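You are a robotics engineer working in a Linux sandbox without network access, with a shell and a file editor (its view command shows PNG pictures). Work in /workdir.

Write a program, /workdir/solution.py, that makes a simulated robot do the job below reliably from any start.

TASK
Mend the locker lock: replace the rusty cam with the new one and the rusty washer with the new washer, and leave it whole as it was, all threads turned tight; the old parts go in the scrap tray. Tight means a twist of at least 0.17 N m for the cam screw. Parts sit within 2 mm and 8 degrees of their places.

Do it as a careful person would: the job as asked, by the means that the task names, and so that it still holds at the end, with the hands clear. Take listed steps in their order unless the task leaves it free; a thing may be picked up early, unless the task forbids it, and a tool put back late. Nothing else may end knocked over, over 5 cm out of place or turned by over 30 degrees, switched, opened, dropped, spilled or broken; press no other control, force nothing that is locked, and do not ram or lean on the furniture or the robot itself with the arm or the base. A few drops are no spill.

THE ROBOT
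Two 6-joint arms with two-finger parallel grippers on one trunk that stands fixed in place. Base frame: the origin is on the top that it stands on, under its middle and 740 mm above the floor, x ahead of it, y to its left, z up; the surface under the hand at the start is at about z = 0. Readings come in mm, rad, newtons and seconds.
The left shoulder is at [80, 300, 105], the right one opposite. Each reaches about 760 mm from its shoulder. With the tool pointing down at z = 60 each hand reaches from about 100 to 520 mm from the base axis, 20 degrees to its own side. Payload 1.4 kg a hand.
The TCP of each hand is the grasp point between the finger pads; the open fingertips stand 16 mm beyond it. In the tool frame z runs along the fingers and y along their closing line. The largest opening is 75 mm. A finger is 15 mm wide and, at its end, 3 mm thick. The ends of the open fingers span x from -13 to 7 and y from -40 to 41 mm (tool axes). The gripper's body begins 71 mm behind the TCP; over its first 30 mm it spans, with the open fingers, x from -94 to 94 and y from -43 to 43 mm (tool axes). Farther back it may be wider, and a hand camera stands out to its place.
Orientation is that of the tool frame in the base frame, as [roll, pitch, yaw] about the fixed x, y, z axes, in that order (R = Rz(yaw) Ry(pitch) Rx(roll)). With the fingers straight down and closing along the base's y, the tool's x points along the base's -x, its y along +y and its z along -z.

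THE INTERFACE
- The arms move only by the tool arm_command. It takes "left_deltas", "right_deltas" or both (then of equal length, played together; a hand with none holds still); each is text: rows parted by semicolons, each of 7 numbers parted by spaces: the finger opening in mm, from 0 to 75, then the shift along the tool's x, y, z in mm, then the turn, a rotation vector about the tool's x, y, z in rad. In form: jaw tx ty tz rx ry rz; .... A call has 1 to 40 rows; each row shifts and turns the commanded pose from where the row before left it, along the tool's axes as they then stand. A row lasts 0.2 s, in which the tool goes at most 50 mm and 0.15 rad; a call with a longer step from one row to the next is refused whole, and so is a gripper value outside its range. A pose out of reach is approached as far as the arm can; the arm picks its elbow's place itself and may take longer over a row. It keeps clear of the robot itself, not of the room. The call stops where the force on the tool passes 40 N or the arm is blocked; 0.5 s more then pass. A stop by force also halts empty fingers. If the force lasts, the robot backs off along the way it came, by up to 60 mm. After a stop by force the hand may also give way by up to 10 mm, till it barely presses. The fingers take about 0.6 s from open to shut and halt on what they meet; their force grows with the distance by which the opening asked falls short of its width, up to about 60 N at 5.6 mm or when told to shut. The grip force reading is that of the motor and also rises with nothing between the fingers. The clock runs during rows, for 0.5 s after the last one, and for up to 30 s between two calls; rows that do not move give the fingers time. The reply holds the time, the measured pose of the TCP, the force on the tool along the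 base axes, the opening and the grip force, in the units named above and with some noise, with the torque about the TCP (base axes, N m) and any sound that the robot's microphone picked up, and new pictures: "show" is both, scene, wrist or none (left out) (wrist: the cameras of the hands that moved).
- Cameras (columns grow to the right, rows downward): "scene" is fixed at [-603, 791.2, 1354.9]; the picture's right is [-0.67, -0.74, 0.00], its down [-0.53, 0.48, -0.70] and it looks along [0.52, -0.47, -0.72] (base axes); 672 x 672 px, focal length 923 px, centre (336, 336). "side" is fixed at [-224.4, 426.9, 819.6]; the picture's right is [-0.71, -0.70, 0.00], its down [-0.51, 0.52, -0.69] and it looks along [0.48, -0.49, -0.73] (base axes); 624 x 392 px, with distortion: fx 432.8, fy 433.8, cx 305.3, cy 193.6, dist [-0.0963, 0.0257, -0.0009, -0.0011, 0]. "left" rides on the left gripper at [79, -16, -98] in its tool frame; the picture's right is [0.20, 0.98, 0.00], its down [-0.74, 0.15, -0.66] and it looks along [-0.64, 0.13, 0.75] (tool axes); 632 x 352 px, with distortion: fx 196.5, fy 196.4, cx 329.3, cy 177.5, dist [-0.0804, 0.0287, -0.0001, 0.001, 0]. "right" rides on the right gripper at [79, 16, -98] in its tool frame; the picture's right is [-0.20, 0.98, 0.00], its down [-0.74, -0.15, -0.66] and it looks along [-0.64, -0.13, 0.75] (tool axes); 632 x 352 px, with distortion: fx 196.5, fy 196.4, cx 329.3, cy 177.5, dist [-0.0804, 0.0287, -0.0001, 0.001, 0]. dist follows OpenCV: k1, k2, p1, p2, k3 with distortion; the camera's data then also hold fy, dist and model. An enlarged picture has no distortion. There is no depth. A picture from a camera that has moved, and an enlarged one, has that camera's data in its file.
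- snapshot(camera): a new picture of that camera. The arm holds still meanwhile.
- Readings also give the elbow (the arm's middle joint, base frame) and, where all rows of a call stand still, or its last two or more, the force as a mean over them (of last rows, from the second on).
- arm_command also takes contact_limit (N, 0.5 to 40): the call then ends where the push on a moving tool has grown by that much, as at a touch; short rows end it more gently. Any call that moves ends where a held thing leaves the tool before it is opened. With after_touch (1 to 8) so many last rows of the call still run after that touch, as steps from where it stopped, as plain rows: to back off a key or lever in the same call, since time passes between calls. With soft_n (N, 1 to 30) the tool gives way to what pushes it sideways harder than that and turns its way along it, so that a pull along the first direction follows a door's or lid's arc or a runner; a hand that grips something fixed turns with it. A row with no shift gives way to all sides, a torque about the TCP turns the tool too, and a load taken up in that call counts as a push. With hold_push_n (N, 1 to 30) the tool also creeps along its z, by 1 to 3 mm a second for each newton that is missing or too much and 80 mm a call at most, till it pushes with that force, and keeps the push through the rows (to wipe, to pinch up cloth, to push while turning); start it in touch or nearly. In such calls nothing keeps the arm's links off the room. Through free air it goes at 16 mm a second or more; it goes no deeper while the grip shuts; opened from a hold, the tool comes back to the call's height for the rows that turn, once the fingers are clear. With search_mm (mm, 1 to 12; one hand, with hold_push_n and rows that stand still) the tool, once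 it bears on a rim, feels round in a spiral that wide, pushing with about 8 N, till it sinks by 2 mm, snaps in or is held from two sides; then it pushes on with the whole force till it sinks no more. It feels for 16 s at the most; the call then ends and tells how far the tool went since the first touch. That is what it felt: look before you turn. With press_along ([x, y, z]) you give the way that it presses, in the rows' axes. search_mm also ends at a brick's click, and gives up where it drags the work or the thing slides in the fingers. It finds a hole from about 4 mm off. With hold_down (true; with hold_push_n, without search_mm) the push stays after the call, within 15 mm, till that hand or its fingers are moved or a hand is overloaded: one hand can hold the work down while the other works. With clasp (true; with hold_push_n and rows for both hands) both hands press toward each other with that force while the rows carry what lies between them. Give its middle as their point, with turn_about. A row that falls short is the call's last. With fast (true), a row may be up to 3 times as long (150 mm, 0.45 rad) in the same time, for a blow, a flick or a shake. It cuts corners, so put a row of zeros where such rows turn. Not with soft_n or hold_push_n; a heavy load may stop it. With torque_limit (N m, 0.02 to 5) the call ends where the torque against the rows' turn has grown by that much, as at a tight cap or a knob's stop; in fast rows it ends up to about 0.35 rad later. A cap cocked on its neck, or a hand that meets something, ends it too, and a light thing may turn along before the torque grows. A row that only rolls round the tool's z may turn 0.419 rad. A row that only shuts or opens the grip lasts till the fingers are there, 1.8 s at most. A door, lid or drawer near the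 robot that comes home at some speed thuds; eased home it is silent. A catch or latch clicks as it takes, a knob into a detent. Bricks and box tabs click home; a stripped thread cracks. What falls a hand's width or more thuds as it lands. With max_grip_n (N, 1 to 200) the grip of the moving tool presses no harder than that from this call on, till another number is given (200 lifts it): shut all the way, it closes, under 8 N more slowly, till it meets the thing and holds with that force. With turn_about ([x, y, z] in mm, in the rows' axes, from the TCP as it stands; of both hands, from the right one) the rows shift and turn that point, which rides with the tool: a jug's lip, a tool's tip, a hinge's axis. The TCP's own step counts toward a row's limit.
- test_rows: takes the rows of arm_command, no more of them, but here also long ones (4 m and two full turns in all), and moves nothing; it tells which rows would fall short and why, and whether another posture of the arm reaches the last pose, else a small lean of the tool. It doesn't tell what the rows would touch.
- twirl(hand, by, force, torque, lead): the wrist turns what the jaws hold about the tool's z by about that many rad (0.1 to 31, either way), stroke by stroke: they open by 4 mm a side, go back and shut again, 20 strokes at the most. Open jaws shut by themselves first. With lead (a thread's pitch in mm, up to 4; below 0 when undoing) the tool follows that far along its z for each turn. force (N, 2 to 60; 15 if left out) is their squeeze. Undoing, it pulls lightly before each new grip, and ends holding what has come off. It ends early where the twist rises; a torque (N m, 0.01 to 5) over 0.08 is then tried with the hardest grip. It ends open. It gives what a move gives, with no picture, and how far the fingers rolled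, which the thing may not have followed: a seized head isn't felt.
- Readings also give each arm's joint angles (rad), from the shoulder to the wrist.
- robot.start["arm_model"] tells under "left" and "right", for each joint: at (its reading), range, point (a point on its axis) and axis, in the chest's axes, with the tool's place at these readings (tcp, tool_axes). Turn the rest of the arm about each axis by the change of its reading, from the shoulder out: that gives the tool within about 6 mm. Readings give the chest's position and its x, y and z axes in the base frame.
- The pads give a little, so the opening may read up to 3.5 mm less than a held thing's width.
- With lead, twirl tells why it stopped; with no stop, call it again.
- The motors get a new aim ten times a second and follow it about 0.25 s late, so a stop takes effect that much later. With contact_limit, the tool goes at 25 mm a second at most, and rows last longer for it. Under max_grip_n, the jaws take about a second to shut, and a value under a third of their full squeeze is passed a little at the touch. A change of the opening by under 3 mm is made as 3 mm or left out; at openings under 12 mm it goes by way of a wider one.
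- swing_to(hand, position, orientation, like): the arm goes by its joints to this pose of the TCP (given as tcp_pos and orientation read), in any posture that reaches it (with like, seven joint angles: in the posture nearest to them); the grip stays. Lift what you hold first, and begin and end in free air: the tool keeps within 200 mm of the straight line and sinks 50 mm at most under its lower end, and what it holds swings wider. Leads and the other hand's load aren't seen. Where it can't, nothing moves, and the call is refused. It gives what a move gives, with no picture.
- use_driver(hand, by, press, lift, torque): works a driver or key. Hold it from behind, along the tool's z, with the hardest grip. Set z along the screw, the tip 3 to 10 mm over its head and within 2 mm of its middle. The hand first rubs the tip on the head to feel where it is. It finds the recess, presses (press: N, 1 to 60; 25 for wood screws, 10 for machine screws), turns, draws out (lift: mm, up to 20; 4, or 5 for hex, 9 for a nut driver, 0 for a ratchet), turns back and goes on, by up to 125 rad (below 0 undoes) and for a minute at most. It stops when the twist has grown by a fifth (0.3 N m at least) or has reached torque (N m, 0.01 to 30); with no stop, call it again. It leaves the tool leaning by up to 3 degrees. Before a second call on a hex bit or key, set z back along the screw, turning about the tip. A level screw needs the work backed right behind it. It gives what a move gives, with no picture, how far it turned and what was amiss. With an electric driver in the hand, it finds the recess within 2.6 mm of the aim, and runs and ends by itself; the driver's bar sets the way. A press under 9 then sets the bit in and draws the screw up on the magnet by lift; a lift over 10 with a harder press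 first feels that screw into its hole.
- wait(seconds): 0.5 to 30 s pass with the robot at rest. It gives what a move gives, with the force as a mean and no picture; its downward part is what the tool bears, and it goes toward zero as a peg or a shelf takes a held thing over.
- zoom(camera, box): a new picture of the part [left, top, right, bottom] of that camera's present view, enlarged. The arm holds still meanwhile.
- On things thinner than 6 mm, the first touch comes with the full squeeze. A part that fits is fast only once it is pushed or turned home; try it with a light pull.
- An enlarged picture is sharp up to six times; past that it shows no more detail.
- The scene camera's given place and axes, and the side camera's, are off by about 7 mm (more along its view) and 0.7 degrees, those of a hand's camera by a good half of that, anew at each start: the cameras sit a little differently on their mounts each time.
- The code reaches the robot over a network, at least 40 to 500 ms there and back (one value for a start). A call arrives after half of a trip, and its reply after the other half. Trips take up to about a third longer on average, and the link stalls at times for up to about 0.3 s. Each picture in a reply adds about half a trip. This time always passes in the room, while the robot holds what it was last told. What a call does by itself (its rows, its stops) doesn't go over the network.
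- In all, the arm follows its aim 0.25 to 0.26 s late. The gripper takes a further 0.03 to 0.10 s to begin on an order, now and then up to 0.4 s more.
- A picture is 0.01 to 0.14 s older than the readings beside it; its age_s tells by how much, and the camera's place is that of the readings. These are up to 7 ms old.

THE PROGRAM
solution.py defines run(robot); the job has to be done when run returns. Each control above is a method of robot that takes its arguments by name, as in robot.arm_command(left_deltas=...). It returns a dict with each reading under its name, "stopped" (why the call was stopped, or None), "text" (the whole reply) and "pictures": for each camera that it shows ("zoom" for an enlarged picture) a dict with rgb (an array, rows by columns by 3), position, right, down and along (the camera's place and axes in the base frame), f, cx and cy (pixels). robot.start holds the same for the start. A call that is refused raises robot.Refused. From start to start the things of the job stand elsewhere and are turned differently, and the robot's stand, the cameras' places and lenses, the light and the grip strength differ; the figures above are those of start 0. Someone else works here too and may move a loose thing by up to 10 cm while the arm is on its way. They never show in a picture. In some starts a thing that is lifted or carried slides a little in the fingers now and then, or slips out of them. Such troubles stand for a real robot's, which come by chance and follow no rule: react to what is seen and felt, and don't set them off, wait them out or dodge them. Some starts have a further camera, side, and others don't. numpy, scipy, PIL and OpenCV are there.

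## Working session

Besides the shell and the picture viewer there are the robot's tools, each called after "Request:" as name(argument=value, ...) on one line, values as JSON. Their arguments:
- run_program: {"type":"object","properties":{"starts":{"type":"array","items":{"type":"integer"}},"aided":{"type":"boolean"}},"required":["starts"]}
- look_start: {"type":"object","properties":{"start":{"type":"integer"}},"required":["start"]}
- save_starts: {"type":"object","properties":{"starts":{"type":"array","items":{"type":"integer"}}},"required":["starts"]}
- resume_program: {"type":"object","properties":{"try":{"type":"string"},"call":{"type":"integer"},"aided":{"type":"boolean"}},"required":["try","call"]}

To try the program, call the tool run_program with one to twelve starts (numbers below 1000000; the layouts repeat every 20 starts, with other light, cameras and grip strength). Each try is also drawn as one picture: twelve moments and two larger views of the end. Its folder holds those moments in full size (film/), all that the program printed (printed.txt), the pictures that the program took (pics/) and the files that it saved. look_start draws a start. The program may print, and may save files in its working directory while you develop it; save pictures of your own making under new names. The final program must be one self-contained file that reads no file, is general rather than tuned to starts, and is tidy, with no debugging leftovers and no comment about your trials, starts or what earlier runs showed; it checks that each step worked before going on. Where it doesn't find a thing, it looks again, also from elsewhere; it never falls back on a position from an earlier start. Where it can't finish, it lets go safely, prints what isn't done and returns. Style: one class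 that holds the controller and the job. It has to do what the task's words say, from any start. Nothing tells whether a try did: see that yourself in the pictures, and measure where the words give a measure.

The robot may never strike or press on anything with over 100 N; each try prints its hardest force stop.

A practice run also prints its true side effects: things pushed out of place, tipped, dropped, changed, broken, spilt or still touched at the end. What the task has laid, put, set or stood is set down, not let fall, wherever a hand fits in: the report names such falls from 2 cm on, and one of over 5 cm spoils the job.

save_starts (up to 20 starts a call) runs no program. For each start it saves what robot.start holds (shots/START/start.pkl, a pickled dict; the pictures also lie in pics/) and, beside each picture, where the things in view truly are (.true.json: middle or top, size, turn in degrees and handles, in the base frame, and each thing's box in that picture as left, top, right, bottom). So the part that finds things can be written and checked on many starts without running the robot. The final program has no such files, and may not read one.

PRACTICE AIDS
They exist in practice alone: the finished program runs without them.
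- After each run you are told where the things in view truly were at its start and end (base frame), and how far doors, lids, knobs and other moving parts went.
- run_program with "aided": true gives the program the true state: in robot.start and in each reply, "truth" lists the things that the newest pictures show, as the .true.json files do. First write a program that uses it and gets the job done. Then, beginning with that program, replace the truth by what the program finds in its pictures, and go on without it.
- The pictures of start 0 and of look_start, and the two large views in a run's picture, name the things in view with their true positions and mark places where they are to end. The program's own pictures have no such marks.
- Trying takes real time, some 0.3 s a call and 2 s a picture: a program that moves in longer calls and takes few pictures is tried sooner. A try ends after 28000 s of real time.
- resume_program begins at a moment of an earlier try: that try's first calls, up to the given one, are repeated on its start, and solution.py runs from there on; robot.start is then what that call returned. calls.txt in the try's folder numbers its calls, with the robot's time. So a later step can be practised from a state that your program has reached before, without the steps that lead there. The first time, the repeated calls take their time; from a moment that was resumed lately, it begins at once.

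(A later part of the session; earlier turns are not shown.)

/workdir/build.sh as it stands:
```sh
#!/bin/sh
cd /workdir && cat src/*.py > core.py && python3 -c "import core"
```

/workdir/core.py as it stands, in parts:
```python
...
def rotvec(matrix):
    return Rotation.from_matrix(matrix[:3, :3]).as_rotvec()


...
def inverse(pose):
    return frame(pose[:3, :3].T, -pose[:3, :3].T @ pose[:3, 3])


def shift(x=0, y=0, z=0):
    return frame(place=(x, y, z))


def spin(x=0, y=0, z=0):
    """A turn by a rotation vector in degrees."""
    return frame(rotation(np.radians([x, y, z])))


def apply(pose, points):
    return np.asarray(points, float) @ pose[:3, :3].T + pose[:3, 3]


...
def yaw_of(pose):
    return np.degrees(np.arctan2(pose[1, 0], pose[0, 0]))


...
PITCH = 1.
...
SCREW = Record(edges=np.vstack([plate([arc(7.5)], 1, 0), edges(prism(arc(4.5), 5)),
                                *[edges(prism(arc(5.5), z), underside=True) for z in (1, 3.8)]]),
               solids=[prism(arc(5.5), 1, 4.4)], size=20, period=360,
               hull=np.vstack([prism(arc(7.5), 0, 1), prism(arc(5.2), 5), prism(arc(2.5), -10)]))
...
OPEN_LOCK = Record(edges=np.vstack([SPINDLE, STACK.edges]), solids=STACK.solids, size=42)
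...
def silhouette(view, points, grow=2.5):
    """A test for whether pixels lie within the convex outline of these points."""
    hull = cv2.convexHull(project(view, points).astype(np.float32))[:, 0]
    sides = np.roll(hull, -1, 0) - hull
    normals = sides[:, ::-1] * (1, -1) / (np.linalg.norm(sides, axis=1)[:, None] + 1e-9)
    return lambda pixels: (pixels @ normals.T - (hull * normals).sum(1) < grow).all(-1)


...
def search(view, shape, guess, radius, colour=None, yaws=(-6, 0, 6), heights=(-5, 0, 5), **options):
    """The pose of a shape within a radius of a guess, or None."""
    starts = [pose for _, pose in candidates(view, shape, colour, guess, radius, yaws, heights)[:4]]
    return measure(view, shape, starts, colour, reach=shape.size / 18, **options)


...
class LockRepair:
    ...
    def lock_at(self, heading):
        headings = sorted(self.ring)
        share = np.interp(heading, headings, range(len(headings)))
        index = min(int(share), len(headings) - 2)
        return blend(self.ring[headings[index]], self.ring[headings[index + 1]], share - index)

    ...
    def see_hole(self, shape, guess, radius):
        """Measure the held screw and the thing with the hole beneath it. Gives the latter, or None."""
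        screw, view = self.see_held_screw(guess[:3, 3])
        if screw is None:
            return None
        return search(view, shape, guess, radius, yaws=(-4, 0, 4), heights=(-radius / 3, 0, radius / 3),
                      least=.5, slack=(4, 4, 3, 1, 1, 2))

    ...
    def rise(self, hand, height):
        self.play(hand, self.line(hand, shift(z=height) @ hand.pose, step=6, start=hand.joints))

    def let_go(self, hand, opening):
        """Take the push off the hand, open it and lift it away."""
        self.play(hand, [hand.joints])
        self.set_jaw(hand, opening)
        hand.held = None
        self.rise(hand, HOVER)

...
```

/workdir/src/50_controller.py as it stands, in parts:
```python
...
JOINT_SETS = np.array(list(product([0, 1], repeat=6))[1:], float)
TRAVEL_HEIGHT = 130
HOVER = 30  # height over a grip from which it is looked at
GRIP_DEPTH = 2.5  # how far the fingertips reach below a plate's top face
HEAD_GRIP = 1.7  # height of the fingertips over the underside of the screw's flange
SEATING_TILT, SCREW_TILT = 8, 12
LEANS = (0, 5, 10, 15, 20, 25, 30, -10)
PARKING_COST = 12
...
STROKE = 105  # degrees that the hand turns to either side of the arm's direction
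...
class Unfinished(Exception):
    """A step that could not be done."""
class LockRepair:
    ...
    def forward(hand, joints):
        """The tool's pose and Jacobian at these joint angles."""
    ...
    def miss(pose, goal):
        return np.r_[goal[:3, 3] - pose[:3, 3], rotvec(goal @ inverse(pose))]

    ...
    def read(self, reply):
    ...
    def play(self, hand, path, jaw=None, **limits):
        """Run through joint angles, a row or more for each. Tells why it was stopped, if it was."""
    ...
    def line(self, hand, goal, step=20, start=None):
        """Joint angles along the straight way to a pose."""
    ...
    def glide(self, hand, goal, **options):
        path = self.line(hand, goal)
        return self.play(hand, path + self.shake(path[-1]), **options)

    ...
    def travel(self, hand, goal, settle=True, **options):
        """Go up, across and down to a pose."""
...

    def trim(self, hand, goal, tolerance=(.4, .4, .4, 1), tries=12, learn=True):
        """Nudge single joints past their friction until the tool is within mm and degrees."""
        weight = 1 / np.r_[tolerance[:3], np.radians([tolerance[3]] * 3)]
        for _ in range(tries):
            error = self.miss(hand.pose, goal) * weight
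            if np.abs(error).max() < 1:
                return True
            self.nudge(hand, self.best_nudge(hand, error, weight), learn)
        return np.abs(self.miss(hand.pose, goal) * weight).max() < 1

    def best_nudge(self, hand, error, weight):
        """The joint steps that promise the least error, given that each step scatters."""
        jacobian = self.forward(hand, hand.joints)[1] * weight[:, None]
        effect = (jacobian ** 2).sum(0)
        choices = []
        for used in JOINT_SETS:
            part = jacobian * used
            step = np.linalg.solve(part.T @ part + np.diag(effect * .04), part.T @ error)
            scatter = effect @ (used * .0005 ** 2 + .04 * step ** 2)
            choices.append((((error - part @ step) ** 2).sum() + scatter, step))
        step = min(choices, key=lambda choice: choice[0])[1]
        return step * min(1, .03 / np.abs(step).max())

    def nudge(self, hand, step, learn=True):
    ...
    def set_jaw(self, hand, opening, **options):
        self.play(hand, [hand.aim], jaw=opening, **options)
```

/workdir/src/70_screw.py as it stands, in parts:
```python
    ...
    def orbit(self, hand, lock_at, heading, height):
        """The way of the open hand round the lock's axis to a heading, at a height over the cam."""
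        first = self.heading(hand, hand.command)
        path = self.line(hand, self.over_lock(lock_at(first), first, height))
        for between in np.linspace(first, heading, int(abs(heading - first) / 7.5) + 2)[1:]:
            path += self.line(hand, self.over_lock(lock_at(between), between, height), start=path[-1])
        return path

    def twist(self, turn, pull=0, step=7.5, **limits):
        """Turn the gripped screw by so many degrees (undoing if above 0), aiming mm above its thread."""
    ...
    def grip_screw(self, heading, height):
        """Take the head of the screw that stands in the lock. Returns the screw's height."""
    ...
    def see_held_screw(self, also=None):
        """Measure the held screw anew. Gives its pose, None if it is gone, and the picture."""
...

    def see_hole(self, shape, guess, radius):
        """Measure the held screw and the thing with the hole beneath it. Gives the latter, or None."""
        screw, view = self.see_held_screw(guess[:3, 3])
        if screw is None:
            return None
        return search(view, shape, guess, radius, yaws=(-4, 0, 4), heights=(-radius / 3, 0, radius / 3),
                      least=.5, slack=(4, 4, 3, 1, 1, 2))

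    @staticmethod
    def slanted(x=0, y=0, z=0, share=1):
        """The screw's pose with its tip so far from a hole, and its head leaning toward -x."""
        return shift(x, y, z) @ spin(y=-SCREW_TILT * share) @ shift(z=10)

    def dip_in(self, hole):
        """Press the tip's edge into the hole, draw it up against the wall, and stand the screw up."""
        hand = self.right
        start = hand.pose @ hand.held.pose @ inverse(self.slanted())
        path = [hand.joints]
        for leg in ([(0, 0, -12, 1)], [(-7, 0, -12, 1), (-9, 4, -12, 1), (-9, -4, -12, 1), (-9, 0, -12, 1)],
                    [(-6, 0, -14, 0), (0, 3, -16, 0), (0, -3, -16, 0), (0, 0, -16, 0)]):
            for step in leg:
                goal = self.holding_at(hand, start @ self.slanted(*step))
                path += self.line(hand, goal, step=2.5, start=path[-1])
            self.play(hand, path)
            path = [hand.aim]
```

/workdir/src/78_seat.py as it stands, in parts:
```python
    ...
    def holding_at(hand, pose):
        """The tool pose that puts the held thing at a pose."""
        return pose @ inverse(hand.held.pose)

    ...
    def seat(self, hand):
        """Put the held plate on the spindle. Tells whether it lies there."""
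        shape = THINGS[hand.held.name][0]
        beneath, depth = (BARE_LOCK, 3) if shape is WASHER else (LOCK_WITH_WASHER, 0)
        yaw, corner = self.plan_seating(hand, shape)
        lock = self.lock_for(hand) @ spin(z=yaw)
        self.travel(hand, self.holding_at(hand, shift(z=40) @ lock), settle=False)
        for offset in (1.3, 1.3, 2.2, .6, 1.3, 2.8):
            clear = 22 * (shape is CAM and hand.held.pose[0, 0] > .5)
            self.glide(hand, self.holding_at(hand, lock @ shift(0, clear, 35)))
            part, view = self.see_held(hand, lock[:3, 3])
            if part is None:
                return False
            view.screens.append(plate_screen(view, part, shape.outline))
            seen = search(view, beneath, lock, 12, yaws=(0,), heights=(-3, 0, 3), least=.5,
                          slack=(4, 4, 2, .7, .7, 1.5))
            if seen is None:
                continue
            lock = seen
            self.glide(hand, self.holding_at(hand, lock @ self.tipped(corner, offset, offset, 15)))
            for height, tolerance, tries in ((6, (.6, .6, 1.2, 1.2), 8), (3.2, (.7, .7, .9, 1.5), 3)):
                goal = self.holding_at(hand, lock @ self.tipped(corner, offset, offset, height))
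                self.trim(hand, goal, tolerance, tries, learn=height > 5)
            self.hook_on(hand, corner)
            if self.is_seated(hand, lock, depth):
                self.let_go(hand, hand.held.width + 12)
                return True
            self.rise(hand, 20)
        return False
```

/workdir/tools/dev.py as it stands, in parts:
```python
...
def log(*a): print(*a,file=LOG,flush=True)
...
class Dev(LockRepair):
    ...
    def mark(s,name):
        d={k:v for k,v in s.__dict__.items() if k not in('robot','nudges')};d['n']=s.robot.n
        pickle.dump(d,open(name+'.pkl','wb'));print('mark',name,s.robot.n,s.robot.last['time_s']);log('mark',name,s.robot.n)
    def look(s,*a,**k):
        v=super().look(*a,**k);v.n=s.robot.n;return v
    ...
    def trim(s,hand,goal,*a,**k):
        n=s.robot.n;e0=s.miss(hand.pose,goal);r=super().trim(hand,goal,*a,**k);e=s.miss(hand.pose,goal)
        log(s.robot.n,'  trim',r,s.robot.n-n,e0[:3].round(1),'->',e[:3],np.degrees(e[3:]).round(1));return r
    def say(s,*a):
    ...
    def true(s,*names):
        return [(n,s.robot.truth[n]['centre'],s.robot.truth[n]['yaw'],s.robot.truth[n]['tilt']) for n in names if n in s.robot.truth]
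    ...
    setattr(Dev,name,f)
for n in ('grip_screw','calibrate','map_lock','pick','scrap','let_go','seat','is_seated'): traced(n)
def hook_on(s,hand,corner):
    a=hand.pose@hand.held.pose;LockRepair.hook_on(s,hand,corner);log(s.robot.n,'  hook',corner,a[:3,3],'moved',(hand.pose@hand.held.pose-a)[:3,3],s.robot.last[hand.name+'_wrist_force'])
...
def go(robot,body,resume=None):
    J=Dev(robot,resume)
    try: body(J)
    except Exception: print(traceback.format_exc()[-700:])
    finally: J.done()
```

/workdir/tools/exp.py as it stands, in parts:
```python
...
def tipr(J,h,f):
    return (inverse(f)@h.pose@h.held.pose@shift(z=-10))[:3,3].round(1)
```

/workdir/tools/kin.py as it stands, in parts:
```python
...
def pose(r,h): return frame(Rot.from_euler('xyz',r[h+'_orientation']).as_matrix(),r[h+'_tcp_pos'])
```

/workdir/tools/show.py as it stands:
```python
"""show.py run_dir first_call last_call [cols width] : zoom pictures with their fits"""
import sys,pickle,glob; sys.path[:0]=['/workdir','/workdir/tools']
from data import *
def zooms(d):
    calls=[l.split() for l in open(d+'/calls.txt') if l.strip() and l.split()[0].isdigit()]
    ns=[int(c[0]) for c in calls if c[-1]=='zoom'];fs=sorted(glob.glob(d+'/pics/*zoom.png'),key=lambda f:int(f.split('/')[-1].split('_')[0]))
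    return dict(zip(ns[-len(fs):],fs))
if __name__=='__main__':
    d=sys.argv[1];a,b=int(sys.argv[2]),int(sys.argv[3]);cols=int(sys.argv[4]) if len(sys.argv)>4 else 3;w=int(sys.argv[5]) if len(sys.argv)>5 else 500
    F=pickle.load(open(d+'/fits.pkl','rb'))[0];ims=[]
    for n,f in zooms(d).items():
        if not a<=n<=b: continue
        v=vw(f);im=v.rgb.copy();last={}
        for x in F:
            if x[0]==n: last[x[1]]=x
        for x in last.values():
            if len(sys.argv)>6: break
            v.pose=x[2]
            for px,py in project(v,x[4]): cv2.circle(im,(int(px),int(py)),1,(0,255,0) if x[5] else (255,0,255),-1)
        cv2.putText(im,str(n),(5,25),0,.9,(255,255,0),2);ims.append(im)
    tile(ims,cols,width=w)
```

Request:
resume_program(try="034_start3", call=292, aided=true)

```text
start 3: the program ran to its end; ended at 710 s after 115 calls; force stops 0; side effects: none; picture: runs/036_start3/film.png
truly, at the start (base frame, mm): new washer middle [187.0, 101.0, 2.0], turned -68.0 degrees; new cam middle [268.0, 174.0, 18.0], turned -98.0 degrees; cam screw middle [300.0, -40.0, 57.0], turned -90.0 degrees; rusty cam middle [300.0, -29.0, 58.0], turned -90.0 degrees; rusty washer middle [300.0, -40.0, 55.0], turned -90.0 degrees; scrap tray top [301.0, 326.0, 4.0], turned -69.0 degrees; red scrap tray middle [301.0, 326.0, 15.0], turned -69.0 degrees; leaflet middle [574.0, -256.0, 133.0], turned -97.0 degrees; spares board middle [288.0, 137.0, 10.0], turned -98.0 degrees; cross screwdriver middle [383.0, 75.0, 15.0], turned -89.0 degrees
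truly, at the end (base frame, mm): new washer middle [300.0, -40.0, 56.0], turned -1.0 degrees; new cam middle [300.0, -29.0, 59.0], turned -91.0 degrees; cam screw middle [300.0, -40.0, 63.0], turned 84.0 degrees; rusty cam middle [289.0, 347.0, 6.0], turned 11.0 degrees; rusty washer middle [313.0, 305.0, 6.0], turned 1.0 degrees; scrap tray top [301.0, 326.0, 4.0], turned -69.0 degrees; red scrap tray middle [301.0, 326.0, 15.0], turned -69.0 degrees; cross screwdriver middle [383.0, 75.0, 15.0], turned -89.0 degrees; spares board middle [288.0, 137.0, 10.0], turned -98.0 degrees; leaflet middle [574.0, -256.0, 133.0], turned -97.0 degrees
0 hover [1.6 2.3 2.3] [-0.8  3.1  1.7  3.8 -9.8]
  low [0.4 1.7 1.1] [ -1.7   2.2   1.2   2.8 -10.9]
  leg [-0.6  2.9 -0.7] [ -1.3   3.    0.1   1.4 -11.6] 307
  leg [-2.   2.8 -1. ] [ -0.6   3.3   0.3   2.5 -14.7] 309
  leg [0.8 0.8 1.5] [-0.6  3.1 -0.3  0.4  0. ] 311
  rose 9.5 9.0 [('cam screw', [299.0, -43.0, 76.0], 83.0, 1)]
1 hover [ 0.7 -0.3  2.3] [ -0.6   0.2   2.9   0.5 -11.6]
  low [0.6 0.2 1.8] [-2.2  0.4  2.3  0.6 -7.3]
  leg [-0.7  0.9 -1.3] [-1.7  1.6 -0.1  0.1 -8.3] 324
  leg [-2.5  1.1 -1.5] [ -1.8   1.4   0.2   0.6 -12.3] 326
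  leg [-0.4 -0.5  1.7] [-3.8  0.8  0.1 -2.5  7.9] 328
  rose 8.6 9.0 [('cam screw', [301.0, -43.0, 75.0], 83.0, 5)]
2 hover [2.7 1.2 3.3] [  0.4   2.7   2.6   1.3 -13.3]
  low [2.3 1.7 0.7] [  1.5   2.6   0.4   2.1 -13.7]
  leg [ 2.   1.2 -0.2] [  1.4   2.6  -0.    1.8 -13.6] 344
  leg [ 0.   0.8 -0.4] [  0.4   1.9   0.    1.4 -14.7] 346
  leg [ 1.5 -1.1  1.9] [-0.8  1.4 -0.2 -0.9 -1.7] 348
  rose 9.9 9.0 [('cam screw', [300.0, -42.0, 76.0], 83.0, 1)]
3 hover [ 0.4 -0.5  2.4] [ -0.5  -0.3   2.3   0.7 -11.9]
  low [ 1.7 -0.2  0.9] [-0.8  0.4  0.9  1.  -9.9]
  leg [ 0.9 -0.3 -3.4] [-0.4 -0.1 -2.7  0.2 -9.9] 363
  leg [-0.8  0.1 -3.5] [ -0.7   0.2  -2.6   1.3 -10. ] 365
  leg [ 1.1 -1.8 -2.1] [-0.9 -0.3 -3.7 -0.8  2.7] 367
  rose 11.2 9.0 [('cam screw', [302.0, -37.0, 73.0], 82.0, 1)]
4 hover [1.9 0.4 2.7] [ -0.2   1.    2.3   0.6 -13.6]
  low [ 3.3 -0.1  1.3] [  0.9   0.9   1.    1.1 -13.3]
  leg [ 3.6 -0.7 -3.3] [-1.1 -0.5 -3.5 -0.9  1.9] 383
  leg [ 3.8  2.6 -5.6] [  2.    0.6  -2.7   2.6 -10.6] 385
  leg [ 3.  -0.3 -4.7] [ 0.8  0.2 -3.   1.1 -6.1] 387
  rose 12.0 9.0 [('cam screw', [303.0, -37.0, 74.0], 83.0, 1)]
5 hover [-0.5 -0.5  2.8] [-3.1 -0.3  3.  -0.5 -9.8]
  low [-0.4 -0.5  0.4] [ -2.5  -0.6   0.8  -0.5 -10.4]
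  leg [-1.4 -1.3 -0.8] [ -2.1  -0.7   0.6  -1.  -11.3] 402
  leg [ 0.   0.2 -4.1] [  2.4  -0.1  -1.9   1.3 -32.5] 404
  leg [ -9.3   4.9 -12.2] none 406
  rose 14.9 0.0 [('cam screw', [300.0, -40.0, 63.0], 84.0, 0)]
```

```bash
cd /workdir && grep -v "^$" runs/036_start3/log.txt | head -70; python3 tools/show.py runs/036_start3 293 345 4 480
```

```text
294   fit LOOSE_SCREW OK 0.74 0.31 [306.71 -27.1   81.27] yaw 153.1 [10.1 -7.2]
294   fit OPEN_LOCK OK 0.70 0.65 [306.37 -28.96  63.89] yaw 94.6 [-3.4 -2. ]
300   trim False 6 [-1.  -2.8 -5. ] -> [0.23 0.87 0.48] [ 1.8 -2.8 -0.4]
301   fit LOOSE_SCREW OK 0.72 0.31 [306.24 -32.71  74.98] yaw 153.0 [ 7.3 -3.1]
301   fit OPEN_LOCK OK 0.73 0.54 [305.7  -28.99  63.54] yaw 94.6 [-3.1 -2.1]
304   trim False 3 [ 0.4  1.6 -0.9] -> [-0.18  0.23 -0.64] [ 3.2 -1.  -0.3]
305   fit LOOSE_SCREW OK 0.71 0.31 [307.3  -32.27  74.25] yaw 153.0 [ 7.7 -4.6]
305   fit OPEN_LOCK OK 0.74 0.52 [305.45 -28.71  63.26] yaw 94.6 [-3.2 -2.1]
307   fit LOOSE_SCREW OK 0.75 0.30 [308.19 -33.56  72.49] yaw 152.9 [ 7.7 -6.3]
307   fit OPEN_LOCK OK 0.73 0.52 [307.09 -29.21  62.64] yaw 94.3 [-3.3 -2.2]
309   fit LOOSE_SCREW OK 0.69 0.31 [308.81 -34.61  72.39] yaw 152.9 [10.8 -6.3]
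309   fit OPEN_LOCK OK 0.75 0.52 [307.91 -30.31  62.46] yaw 94.4 [-3.3 -1.9]
311   fit LOOSE_SCREW OK 0.76 0.30 [305.41 -30.84  75.15] yaw 153.7 [-3.  -1.2]
311   fit OPEN_LOCK OK 0.73 0.50 [306.73 -27.63  65.54] yaw 94.4 [-3.2 -1.5]
314   fit LOOSE_SCREW OK 0.71 0.31 [305.59 -31.82  79.01] yaw 153.1 [ 6.3 -5.7]
314   fit OPEN_LOCK OK 0.73 0.61 [307.56 -29.    64.95] yaw 94.6 [-3.4 -1.4]
317   trim True 3 [ 2.5  1.7 -1.8] -> [-0.06 -0.46  0.05] [ 0.7  0.9 -0.2]
318   fit LOOSE_SCREW OK 0.72 0.31 [309.05 -30.63  77.19] yaw 153.4 [ 7.2 -6.5]
318   fit OPEN_LOCK OK 0.72 0.57 [307.53 -29.01  64.43] yaw 94.5 [-3.4 -1.8]
321   trim False 3 [-1.1  0.8 -1.9] -> [-0.27  0.18 -1.35] [ 0.3 -0.1 -0.2]
322   fit LOOSE_SCREW OK 0.78 0.31 [309.58 -31.44  76.31] yaw 153.2 [ 3.4 -4.6]
322   fit OPEN_LOCK OK 0.73 0.53 [307.35 -29.28  64.03] yaw 94.3 [-3.3 -1.8]
324   fit LOOSE_SCREW OK 0.75 0.30 [309.19 -32.29  73.57] yaw 153.2 [ 4.  -5.5]
324   fit OPEN_LOCK OK 0.74 0.50 [307.71 -29.17  63.78] yaw 94.3 [-3.4 -1.8]
326   fit LOOSE_SCREW OK 0.72 0.31 [310.83 -33.12  73.51] yaw 153.2 [ 7.7 -6.7]
326   fit OPEN_LOCK OK 0.73 0.50 [308.54 -29.9   63.52] yaw 94.3 [-3.5 -1.7]
328   fit LOOSE_SCREW OK 0.74 0.31 [308.14 -30.19  76.61] yaw 153.2 [-11.2   0.5]
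328   fit OPEN_LOCK OK 0.81 0.47 [307.02 -27.85  66.59] yaw 94.5 [-3.  -0.8]
331   fit LOOSE_SCREW OK 0.76 0.31 [307.19 -31.56  80.81] yaw 153.1 [11.4 -7.2]
331   fit OPEN_LOCK OK 0.80 0.64 [306.4  -29.25  63.45] yaw 95.0 [-3.3 -1.6]
337   trim False 6 [-2.3  0.6 -5. ] -> [ 0.35 -1.11 -0.59] [ 0.9 -2.7 -0.4]
338   fit LOOSE_SCREW OK 0.72 0.31 [305.91 -31.66  75.94] yaw 153.2 [ 9.2 -6.3]
338   fit OPEN_LOCK OK 0.80 0.57 [306.02 -28.32  63.68] yaw 95.0 [-3.2 -1.6]
341   trim False 3 [-0.2  0.5 -2.2] -> [ 0.39 -0.44  0.  ] [ 1.  -2.2 -0.3]
342   fit LOOSE_SCREW OK 0.71 0.31 [305.9  -32.19  73.61] yaw 153.2 [ 9.9 -5.9]
342   fit OPEN_LOCK OK 0.81 0.55 [306.71 -29.47  63.63] yaw 94.8 [-3.2 -1.6]
344   fit LOOSE_SCREW OK 0.73 0.31 [306.62 -31.41  72.54] yaw 153.3 [ 9.7 -6.1]
344   fit OPEN_LOCK OK 0.81 0.54 [307.39 -28.65  62.93] yaw 94.7 [-3.2 -1.7]
346   fit LOOSE_SCREW OK 0.73 0.31 [308.59 -32.61  72.49] yaw 153.3 [10.3 -6.9]
346   fit OPEN_LOCK OK 0.80 0.53 [308.03 -29.94  62.81] yaw 94.7 [-3.4 -1.6]
348   fit LOOSE_SCREW OK 0.75 0.31 [305.92 -29.23  75.37] yaw 153.8 [-1.9 -2.7]
348   fit OPEN_LOCK OK 0.80 0.50 [306.2  -27.14  65.59] yaw 94.7 [-3.  -1.1]
351   fit LOOSE_SCREW OK 0.74 0.31 [307.35 -30.58  79.97] yaw 153.0 [ 7.1 -6.1]
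351   fit OPEN_LOCK OK 0.78 0.60 [306.94 -28.28  64.35] yaw 95.0 [-3.3 -1.6]
356   trim True 5 [ 0.4  2.1 -3.3] -> [-0.32  0.27  0.1 ] [ 0.9 -0.1  0. ]
357   fit LOOSE_SCREW OK 0.75 0.31 [308.61 -29.69  76.34] yaw 153.0 [ 7.6 -6.3]
357   fit OPEN_LOCK OK 0.80 0.56 [306.85 -28.56  64.11] yaw 94.8 [-3.3 -1.5]
360   trim False 3 [-0.9  1.3 -1.6] -> [ 0.75  0.1  -0.29] [ 0.7 -0.5 -0.1]
361   fit LOOSE_SCREW OK 0.81 0.31 [307.72 -29.94  74.7 ] yaw 153.1 [ 6.  -5.2]
361   fit OPEN_LOCK OK 0.80 0.52 [306.14 -28.29  63.88] yaw 95.0 [-3.3 -1.5]
363   fit LOOSE_SCREW OK 0.80 0.30 [308.57 -29.38  70.9 ] yaw 153.0 [ 5.7 -6.1]
363   fit OPEN_LOCK OK 0.82 0.48 [307.   -28.28  63.68] yaw 94.7 [-3.3 -1.7]
365   fit LOOSE_SCREW OK 0.79 0.31 [309.8  -31.09  70.8 ] yaw 153.1 [ 6.2 -4.9]
365   fit OPEN_LOCK OK 0.81 0.48 [308.05 -29.77  63.49] yaw 94.7 [-3.3 -1.6]
367   fit LOOSE_SCREW OK 0.78 0.30 [306.07 -27.21  72.02] yaw 153.2 [-6.  -0.4]
367   fit OPEN_LOCK OK 0.81 0.48 [306.03 -27.06  65.69] yaw 94.8 [-3.2 -0.9]
370   fit LOOSE_SCREW OK 0.72 0.30 [307.68 -28.65  81.13] yaw 153.5 [ 9.9 -8.5]
370   fit OPEN_LOCK OK 0.79 0.64 [307.35 -29.12  63.55] yaw 94.7 [-3.5 -1.7]
376   trim False 6 [-1.9 -0.4 -5.1] -> [-0.9   0.22 -0.07] [ 0.4 -2.  -0.2]
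377   fit LOOSE_SCREW OK 0.70 0.30 [307.67 -31.01  75.84] yaw 153.2 [ 9.1 -7.2]
377   fit OPEN_LOCK OK 0.79 0.56 [306.5  -28.7   63.76] yaw 94.8 [-3.3 -1.7]
380   trim False 3 [-1.5  1.6 -1.9] -> [ 0.29 -0.81 -0.66] [ 0.2 -1.8 -0.4]
381   fit LOOSE_SCREW OK 0.72 0.30 [306.67 -29.95  74.22] yaw 153.4 [ 9.  -6.5]
381   fit OPEN_LOCK OK 0.80 0.55 [306.36 -28.32  63.52] yaw 94.9 [-3.3 -1.6]
383   fit LOOSE_SCREW OK 0.69 0.28 [307.5  -29.01  70.02] yaw 152.8 [-5.4 -1.8]
383   fit OPEN_LOCK OK 0.82 0.48 [307.05 -28.77  63.46] yaw 94.7 [-3.3 -1.8]
385   fit LOOSE_SCREW OK 0.58 0.28 [305.2  -32.24  67.07] yaw 153.6 [ 7.3 -4.6]
385   fit OPEN_LOCK OK 0.85 0.51 [305.83 -31.94  59.97] yaw 94.5 [-3.3 -2.2]
387   fit LOOSE_SCREW OK 0.67 0.29 [305.82 -29.11  68.47] yaw 153.4 [ 2.3 -3.6]
387   fit OPEN_LOCK OK 0.84 0.50 [306.05 -28.73  61.54] yaw 94.9 [-3.7 -1.9]
```

View /workdir/pics/a.png

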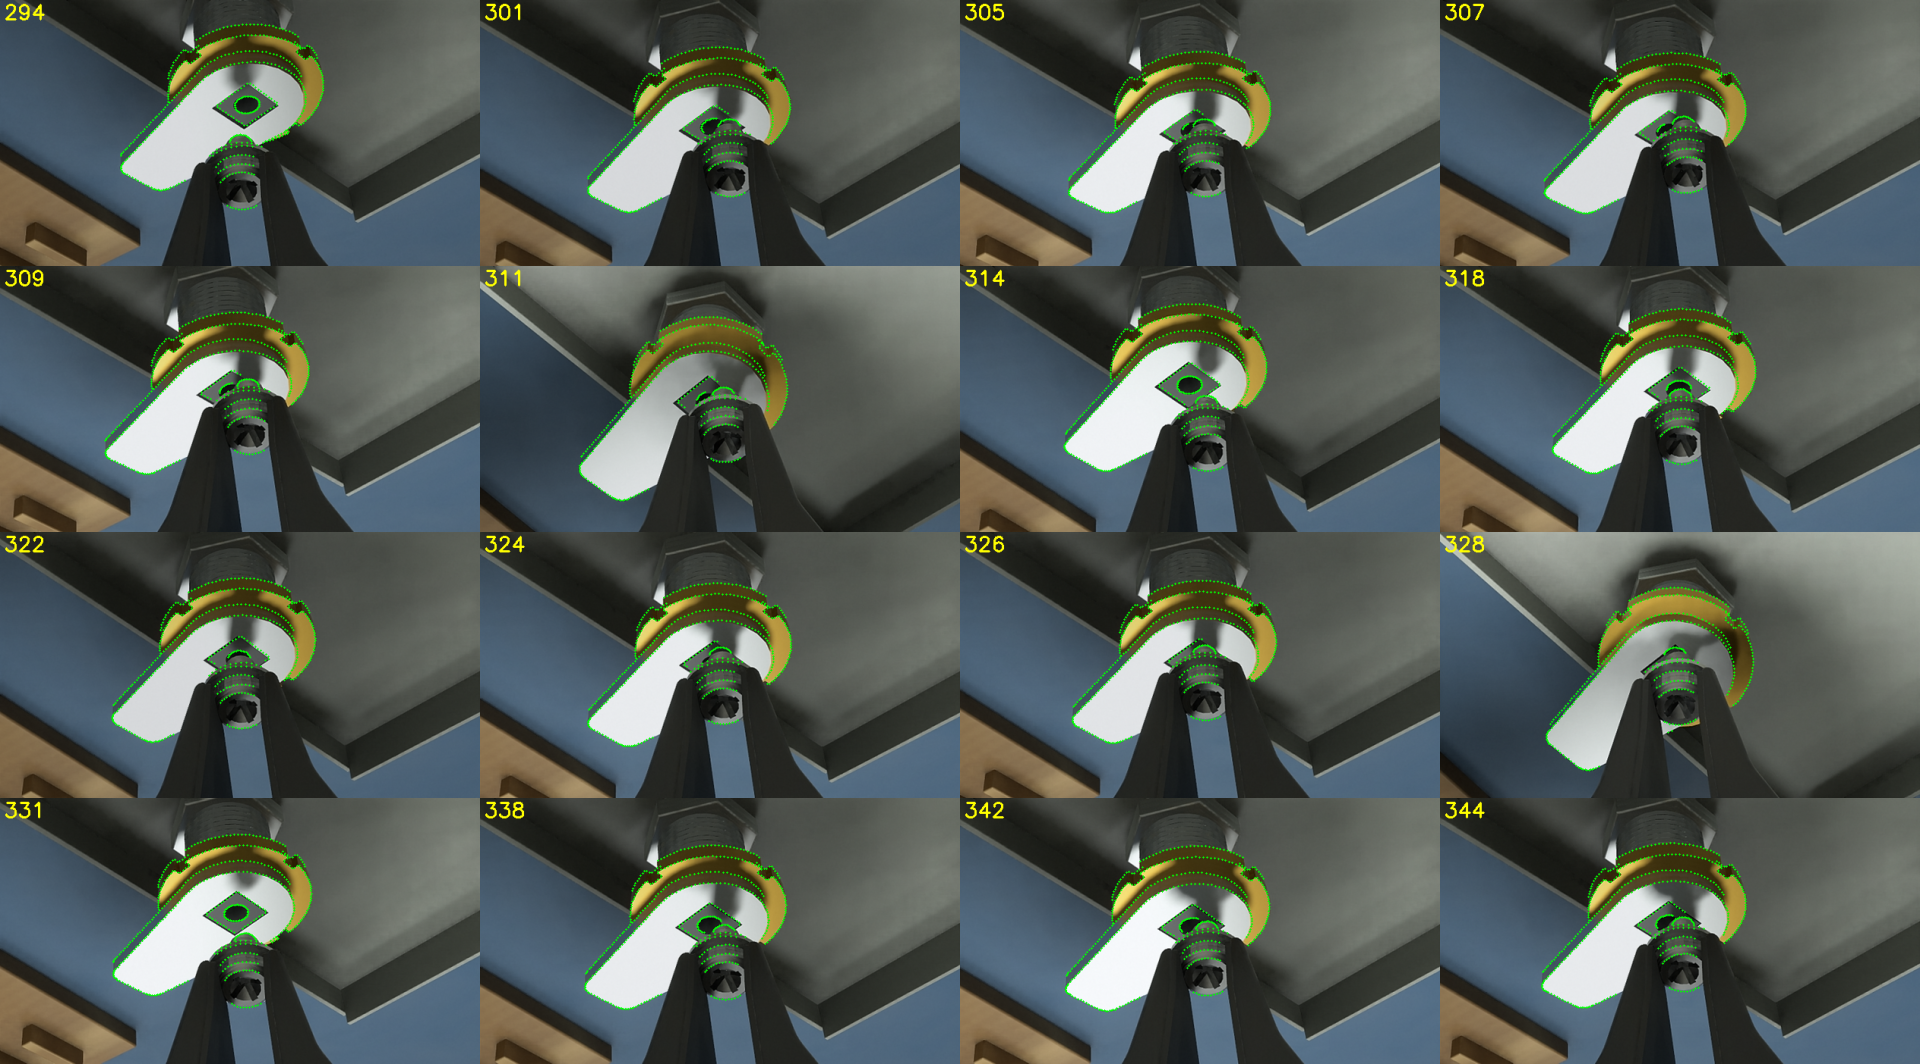

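```bash
cd /workdir && python3 - <<'E'
p='src/50_controller.py';s=open(p).read()
a=s.index('    def trim(');b=s.index('        effect = (jacobian')
s=s[:a]+'''    def trim(self, hand, goal, tolerance, tries=12, learn=True, point=FINGERTIPS):
        """Nudge single joints past their friction until a point of the tool is within mm and degrees."""
        weight = 1 / np.r_[tolerance[:3], np.radians([tolerance[3]] * 3)]
        for done in range(tries + 1):
            error = self.miss(hand.pose @ point, goal @ point) * weight
            if np.abs(error).max() < 1 or done == tries:
                return np.abs(error).max() < 1
            jacobian = self.forward(hand, hand.joints)[1]
            jacobian[:3] += np.cross(jacobian[3:].T, hand.pose[:3, :3] @ point[:3, 3]).T
            self.nudge(hand, self.best_nudge(jacobian * weight[:, None], error), learn)

    @staticmethod
    def best_nudge(jacobian, error):
        """The joint steps that promise the least error, given that each step scatters."""
'''+s[b:]
s=s.replace("TRAVEL_HEIGHT = 130\n","FINGERTIPS, SCREW_TIP = shift(z=16), shift(z=-10)\nTRAVEL_HEIGHT = 130\n")
open(p,'w').write(s)
p='src/78_seat.py';s=open(p).read()
s=s.replace("self.trim(hand, goal, tolerance, tries, learn=height > 5)","self.trim(hand, goal, tolerance, tries, learn=height > 5, point=hand.held.pose)")
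open(p,'w').write(s)
p='tools/dev.py';s=open(p).read()
s=s.replace("""n=s.robot.n;e0=s.miss(hand.pose,goal);r=super().trim(hand,goal,*a,**k);e=s.miss(hand.pose,goal)
""","""n=s.robot.n;P=k.get('point',FINGERTIPS);e0=s.miss(hand.pose@P,goal@P);r=super().trim(hand,goal,*a,**k);e=s.miss(hand.pose@P,goal@P)
        if k.get('tries',1)==0: return r
""")
open(p,'w').write(s)
E
./build.sh
cat > solution.py <<'E'
import sys; sys.path.insert(0,'/workdir/tools')
from exp import *
def sl(x,y,z,t): return shift(x,y,z)@spin(y=-t)@shift(z=10)
def relook(J,h,lock):
    v=J.look(h,apply(lock,(6,0,0)),48);v.screens.append(silhouette(v,apply(h.pose@h.held.pose,SCREW.hull),8))
    l=search(v,OPEN_LOCK,lock,4,yaws=(0,),heights=(-1.5,0,1.5),least=.5,slack=(3,3,2,.7,.7,1.5))
    return lock if l is None else l
def body(J):
    h=J.right;H=max(J.ring);lock=J.lock_at(H);at=lambda p:J.holding_at(h,p)
    face=lambda l:l@spin(z=H-yaw_of(l))
    for k,(off,e,t) in enumerate(((0,0,0),(0,0,0),(0,0,0),(.3,0,7),(.3,0,7),(.3,0,7),(0,0,0),(.3,0,7))):
        n=J.robot.n
        J.glide(h,at(face(lock)@sl(off,e,9,t)))
        lock=J.see_hole(OPEN_LOCK,lock,8);P=h.held.pose@SCREW_TIP
        J.trim(h,at(face(lock)@sl(off,e,3,t)),(.8,.8,1,3),tries=3,point=P)
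        for i in range(8):
            lock=relook(J,h,lock);g=at(face(lock)@sl(off,e,1.3,t))
            if J.trim(h,g,(.45,.45,.7,3),tries=0,point=P): break
            J.trim(h,g,(.45,.45,.7,3),tries=1,point=P,learn=False)
        f=face(lock);a=tipr(J,h,f)
        J.play(h,J.line(h,shift(z=-12)@h.pose,step=2.5,start=h.joints));b=tipr(J,h,f);l2=relook(J,h,lock)
        print(t,i,a,'->',b,tipr(J,h,face(l2)),np.degrees(rotvec(h.held.pose@spin(y=180)))[1].round(1),J.robot.n-n)
        z=h.pose[2,3];J.rise(h,18)
        if h.pose[2,3]-z<5 or h.width<6: break
def run(robot): go(robot,body,'/workdir/runs/034_start3/above.pkl')
E
```

```text
(no output)
```

Request:
resume_program(try="034_start3", call=292, aided=true)

```text
start 3: the program ran to its end; ended at 674 s after 125 calls; force stops 0; side effects: rp screw is still touched; picture: runs/037_start3/film.png
truly, at the start (base frame, mm): new washer middle [187.0, 101.0, 2.0], turned -68.0 degrees; new cam middle [268.0, 174.0, 18.0], turned -98.0 degrees; cam screw middle [300.0, -40.0, 57.0], turned -90.0 degrees; rusty cam middle [300.0, -29.0, 58.0], turned -90.0 degrees; rusty washer middle [300.0, -40.0, 55.0], turned -90.0 degrees; scrap tray top [301.0, 326.0, 4.0], turned -69.0 degrees; red scrap tray middle [301.0, 326.0, 15.0], turned -69.0 degrees; leaflet middle [574.0, -256.0, 133.0], turned -97.0 degrees; spares board middle [288.0, 137.0, 10.0], turned -98.0 degrees; cross screwdriver middle [383.0, 75.0, 15.0], turned -89.0 degrees
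truly, at the end (base frame, mm): new washer middle [300.0, -40.0, 55.0], turned 0.0 degrees; new cam middle [300.0, -29.0, 58.0], turned -90.0 degrees; cam screw middle [301.0, -40.0, 76.0], turned 81.0 degrees; rusty cam middle [289.0, 347.0, 6.0], turned 11.0 degrees; rusty washer middle [313.0, 305.0, 6.0], turned 1.0 degrees; scrap tray top [301.0, 326.0, 4.0], turned -69.0 degrees; red scrap tray middle [301.0, 326.0, 15.0], turned -69.0 degrees; cross screwdriver middle [383.0, 75.0, 15.0], turned -89.0 degrees; spares board middle [288.0, 137.0, 10.0], turned -98.0 degrees; leaflet middle [574.0, -256.0, 133.0], turned -97.0 degrees
0 7 [ 1.5 -1.   1.6] -> [ 1.9  0.5 -0.5] [-0.   1.7 -0.4] 1.2 23
0 2 [0.1 0.1 1.2] -> [ 1.   0.6 -0.7] [ 0.1  1.4 -0.1] 1.1 12
0 1 [-0.4 -0.1  1.8] -> [ 1.2  0.8 -0.7] [-0.4  1.7 -0.2] 1.1 8
7 1 [-0.2  0.1  1.3] -> [ 1.6 -0.6 -3.9] [ 1.   0.1 -4. ] 3.7 10
7 7 [ 1.6 -0.5  1.5] -> [ 1.6  0.7 -0.4] [ 0.4  1.6 -0.1] 9.5 23
7 1 [-0.2  0.2  1.7] -> [ 0.9  0.4 -0.7] [ 0.3  1.3 -0.5] 11.5 10
0 5 [-0.5  0.1  1.5] -> [-0.2  1.2 -0.9] [-0.4  1.6 -0.2] 9.6 18
7 3 [0.  0.2 1.4] -> [ 0.7  0.8 -0. ] [ 0.5  1.6 -0.3] 9.5 13
```

```bash
cd /workdir && cat >> tools/exp.py <<'E'
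def sl(x,y,z,t): return shift(x,y,z)@spin(y=-t)@shift(z=10)
def relook(J,h,lock):
    v=J.look(h,apply(lock,(6,0,0)),48);v.screens.append(silhouette(v,apply(h.pose@h.held.pose,SCREW.hull),8))
    l=search(v,OPEN_LOCK,lock,4,yaws=(0,),heights=(-1.5,0,1.5),least=.5,slack=(3,3,2,.7,.7,1.5))
    return lock if l is None else l
E
cat > solution.py <<'E'
import sys; sys.path.insert(0,'/workdir/tools')
from exp import *
def body(J):
    h=J.right;H=max(J.ring);lock=J.lock_at(H);at=lambda p:J.holding_at(h,p)
    face=lambda l:l@spin(z=H-yaw_of(l))
    for k,(off,e,t) in enumerate(((0,0,0),(0,0,0),(0,0,0),(0,0,0),(.3,0,7),(.3,0,7))):
        n=J.robot.n
        J.glide(h,at(face(lock)@sl(off,e,9,t)))
        lock=J.see_hole(OPEN_LOCK,lock,8);P=h.held.pose@SCREW_TIP
        J.trim(h,at(face(lock)@sl(off,e,3,t)),(.8,.8,1,3),tries=3,point=P);o=[]
        for i in range(14):
            lock=relook(J,h,lock);a=tipr(J,h,face(lock));o.append(a)
            if a[2]<-2: break
            r=np.hypot(a[0]-off,a[1]-e);z=min(a[2],2)-1.5 if r<.8 else max(.8,min(a[2],2))
            J.trim(h,at(face(lock)@sl(off,e,z,t)),(.25,.25,.6,4),tries=1,point=P,learn=False)
        print(t,np.degrees(rotvec(h.held.pose@spin(y=180)))[1].round(1),*[' '.join(f'{x:.1f}' for x in a)+' |' for a in o])
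        z=h.pose[2,3];J.rise(h,18)
        if h.pose[2,3]-z<5 or h.width<6: break
def run(robot): go(robot,body,'/workdir/runs/034_start3/above.pkl')
E
```

```text
(no output)
```

Request:
resume_program(try="034_start3", call=292, aided=true)

```text
start 3: the program ran to its end; ended at 639 s after 94 calls; force stops 0; side effects: rp screw is still touched; picture: runs/038_start3/film.png
truly, at the start (base frame, mm): new washer middle [187.0, 101.0, 2.0], turned -68.0 degrees; new cam middle [268.0, 174.0, 18.0], turned -98.0 degrees; cam screw middle [300.0, -40.0, 57.0], turned -90.0 degrees; rusty cam middle [300.0, -29.0, 58.0], turned -90.0 degrees; rusty washer middle [300.0, -40.0, 55.0], turned -90.0 degrees; scrap tray top [301.0, 326.0, 4.0], turned -69.0 degrees; red scrap tray middle [301.0, 326.0, 15.0], turned -69.0 degrees; leaflet middle [574.0, -256.0, 133.0], turned -97.0 degrees; spares board middle [288.0, 137.0, 10.0], turned -98.0 degrees; cross screwdriver middle [383.0, 75.0, 15.0], turned -89.0 degrees
truly, at the end (base frame, mm): new washer middle [300.0, -40.0, 55.0], turned 0.0 degrees; new cam middle [300.0, -29.0, 58.0], turned -90.0 degrees; cam screw middle [302.0, -37.0, 74.0], turned 84.0 degrees; rusty cam middle [289.0, 347.0, 6.0], turned 11.0 degrees; rusty washer middle [313.0, 305.0, 6.0], turned 1.0 degrees; scrap tray top [301.0, 326.0, 4.0], turned -69.0 degrees; red scrap tray middle [301.0, 326.0, 15.0], turned -69.0 degrees; cross screwdriver middle [383.0, 75.0, 15.0], turned -89.0 degrees; spares board middle [288.0, 137.0, 10.0], turned -98.0 degrees; leaflet middle [574.0, -256.0, 133.0], turned -97.0 degrees
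0 1.3 -0.8 0.2 3.5 | 0.2 0.0 1.5 | 0.2 -0.1 -0.0 | 0.1 -0.2 -1.0 | 0.5 0.7 -3.0 |
0 0.2 -0.9 0.3 3.5 | 0.2 0.1 1.9 | 0.1 -0.2 1.8 | 0.1 -0.0 0.5 | -0.3 0.1 -1.4 | 0.3 0.2 -4.0 |
0 0.8 -0.5 0.2 3.0 | -0.2 -0.0 0.6 | -0.0 -0.2 -1.0 | -0.2 -0.5 -2.9 |
0 0.9 -1.4 0.6 3.2 | -0.3 0.2 2.0 | -0.2 0.3 -0.5 | 0.0 0.1 -3.9 |
7 1.4 -1.0 1.1 0.6 | 2.0 0.2 0.4 | 1.0 0.0 1.1 | 0.6 0.0 -0.9 | 1.4 0.1 -3.8 |
7 8.6 -1.2 1.7 2.1 | 1.5 0.1 2.0 | 1.5 -0.0 2.0 | -0.4 -0.0 2.0 | 0.4 -0.0 1.0 | 0.3 -0.1 -1.0 | 0.3 -0.1 -1.1 | 0.2 -0.1 -1.4 | 0.2 0.0 -3.9 |
```

```bash
cd /workdir && python3 - <<'E'
p='src/70_screw.py';s=open(p).read()
i=s.index('    def see_hole')
s=s[:i]+'''    def see_hole(self, shape, guess, radius):
        """Measure the held screw and the thing with the hole beneath it. Gives the latter, or None."""
        screw, view = self.see_held_screw(guess[:3, 3])
        if screw is None:
            return None
        return search(view, shape, guess, radius, yaws=(-4, 0, 4), heights=(-radius / 3, 0, radius / 3),
                      least=.5, slack=(4, 4, 3, 1, 1, 2))

    def follow_hole(self, shape, guess):
        """Measure the thing with the hole again, while the screw is close over it."""
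        hand = self.right
        view = self.look(hand, guess[:3, 3], 52)
        view.screens.append(silhouette(view, apply(hand.pose @ hand.held.pose, SCREW.hull), 8))
        seen = search(view, shape, guess, 4, yaws=(0,), heights=(-1.5, 0, 1.5), least=.5,
                      slack=(3, 3, 2, .7, .7, 1.5))
        return guess if seen is None else seen

    def over_hole(self, hole, heading, height):
        """The tool pose that holds the screw upright with its tip at a height over a hole."""
        tip = hole @ shift(z=height) @ spin(z=heading - yaw_of(hole))
        return self.holding_at(self.right, tip @ inverse(SCREW_TIP))

    def lower_screw(self, shape, hole, heading):
        """Steer the held screw's tip into a hole by sight. Gives the hole's pose, or None."""
        hand = self.right
        for height, radius in ((20, 12), (9, 6)):
            self.glide(hand, self.over_hole(hole, heading, height))
            hole = self.see_hole(shape, hole, radius)
            if hole is None:
                return None
        tip = hand.held.pose @ SCREW_TIP
        self.trim(hand, self.over_hole(hole, heading, 3), (.8, .8, 1, 3), 3, point=tip)
        for _ in range(14):
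            hole = self.follow_hole(shape, hole)
            *aside, height = (inverse(hole) @ hand.pose @ tip)[:3, 3]
            centred = np.linalg.norm(aside) < (.8 if height > -1 else 2)
            if centred and height < -2.2:
                return hole
            height = min(height, 2) - 1.5 if centred else np.clip(height, .8, 2)
            self.trim(hand, self.over_hole(hole, heading, height), (.25, .25, .6, 4), 1, False, tip)
        return None

    def start_thread(self):
        """Put the held screw in the spindle and turn it till it withstands a pull."""
        hand, heading = self.right, max(self.ring)
        self.travel(hand, self.over_hole(self.lock_at(heading), heading, 40), settle=False)
        for _ in range(6):
            if self.lower_screw(OPEN_LOCK, self.lock_at(heading), heading) is not None:
                self.twist(-2 * STROKE, pull=-9)
                self.play(hand, [hand.joints])
                before = hand.pose
                self.rise(hand, 14)
                if (hand.pose - before)[2, 3] < 5 and hand.width > 6:
                    self.let_go(hand, 24)
                    return
            self.rise(hand, 20)
            self.play(hand, self.orbit(hand, self.lock_at, heading, 40))
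        raise Unfinished("the screw's thread doesn't catch")

    def screw_in(self, height):
        """Turn the screw in stroke by stroke, until it bears on the cam."""
        for _ in range(24):
            height = self.grip_screw(max(self.ring), height)
            stopped, _ = self.twist(-2 * STROKE, pull=-2, torque_limit=SNUG)
            self.set_jaw(self.right, 24)
            if stopped and height < 1.2:
                return
            if not stopped:
                height = max(0, height - PITCH * 2 * STROKE / 360)
        raise Unfinished("the screw doesn't go home")

'''
open(p,'w').write(s)
p='src/50_controller.py';s=open(p).read()
s=s.replace("SEATING_TILT, SCREW_TILT = 8, 12\n","SEATING_TILT = 8\nSNUG = .1  # N m\n");open(p,'w').write(s)
p='tools/dev.py';s=open(p).read()
s=s.replace("def hook_on(s","""def twist(s,turn,*a,**k):
    h=s.right;y=s.heading(h,h.pose);z=h.pose[2,3];r=LockRepair.twist(s,turn,*a,**k)
    log(s.robot.n,'  twist',turn,k,'did',round(s.heading(h,h.pose)-y,1),'dz',round(h.pose[2,3]-z,1),'w',h.width,s.robot.last['right_ft_torque'],'STOPPED' if r[0] else '');return r
Dev.twist=twist
def see_screw(s,*a):
    r=LockRepair.see_screw(s,*a);log(s.robot.n,'  screw height',round(r[1],2),s.true('cam screw','new cam'));return r
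Dev.see_screw=see_screw
def hook_on(s""").replace("'is_seated')","'is_seated','lower_screw','start_thread','screw_in')")
open(p,'w').write(s)
E
./build.sh
cat > solution.py <<'E'
import sys; sys.path.insert(0,'/workdir/tools')
from exp import *
def body(J):
    h=J.right
    J.start_thread();J.mark('caught')
    J.screw_in(5.5);J.mark('snug')
    J.grip_screw(sorted(J.ring)[3],0)
    J.twist(-70,pull=-3,step=1.5,torque_limit=.22);J.set_jaw(h,24);J.rise(h,20);J.look(h,J.lock_at(0)[:3,3]);print(J.true('cam screw','new cam'))
def run(robot): go(robot,body,'/workdir/runs/034_start3/above.pkl')
E
```

```text
(no output)
```

Request:
resume_program(try="034_start3", call=292, aided=true)

```text
start 3: the program ran to its end; ended at 984 s after 256 calls; force stops 0; side effects: none; picture: runs/039_start3/film.png
truly, at the start (base frame, mm): new washer middle [187.0, 101.0, 2.0], turned -68.0 degrees; new cam middle [268.0, 174.0, 18.0], turned -98.0 degrees; cam screw middle [300.0, -40.0, 57.0], turned -90.0 degrees; rusty cam middle [300.0, -29.0, 58.0], turned -90.0 degrees; rusty washer middle [300.0, -40.0, 55.0], turned -90.0 degrees; scrap tray top [301.0, 326.0, 4.0], turned -69.0 degrees; red scrap tray middle [301.0, 326.0, 15.0], turned -69.0 degrees; leaflet middle [574.0, -256.0, 133.0], turned -97.0 degrees; spares board middle [288.0, 137.0, 10.0], turned -98.0 degrees; cross screwdriver middle [383.0, 75.0, 15.0], turned -89.0 degrees
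truly, at the end (base frame, mm): new washer middle [300.0, -40.0, 55.0], turned -1.0 degrees; new cam middle [300.0, -29.0, 58.0], turned -93.0 degrees; cam screw middle [300.0, -40.0, 57.0], turned 53.0 degrees; rusty cam middle [289.0, 347.0, 6.0], turned 11.0 degrees; rusty washer middle [313.0, 305.0, 6.0], turned 1.0 degrees; scrap tray top [301.0, 326.0, 4.0], turned -69.0 degrees; red scrap tray middle [301.0, 326.0, 15.0], turned -69.0 degrees; cross screwdriver middle [383.0, 75.0, 15.0], turned -89.0 degrees; spares board middle [288.0, 137.0, 10.0], turned -98.0 degrees; leaflet middle [574.0, -256.0, 133.0], turned -97.0 degrees
mark caught 355 611.8
mark snug 537 961.5
[('cam screw', [300.0, -40.0, 57.0], 53.0, 0), ('new cam', [300.0, -29.0, 58.0], -93.0, 0)]
```

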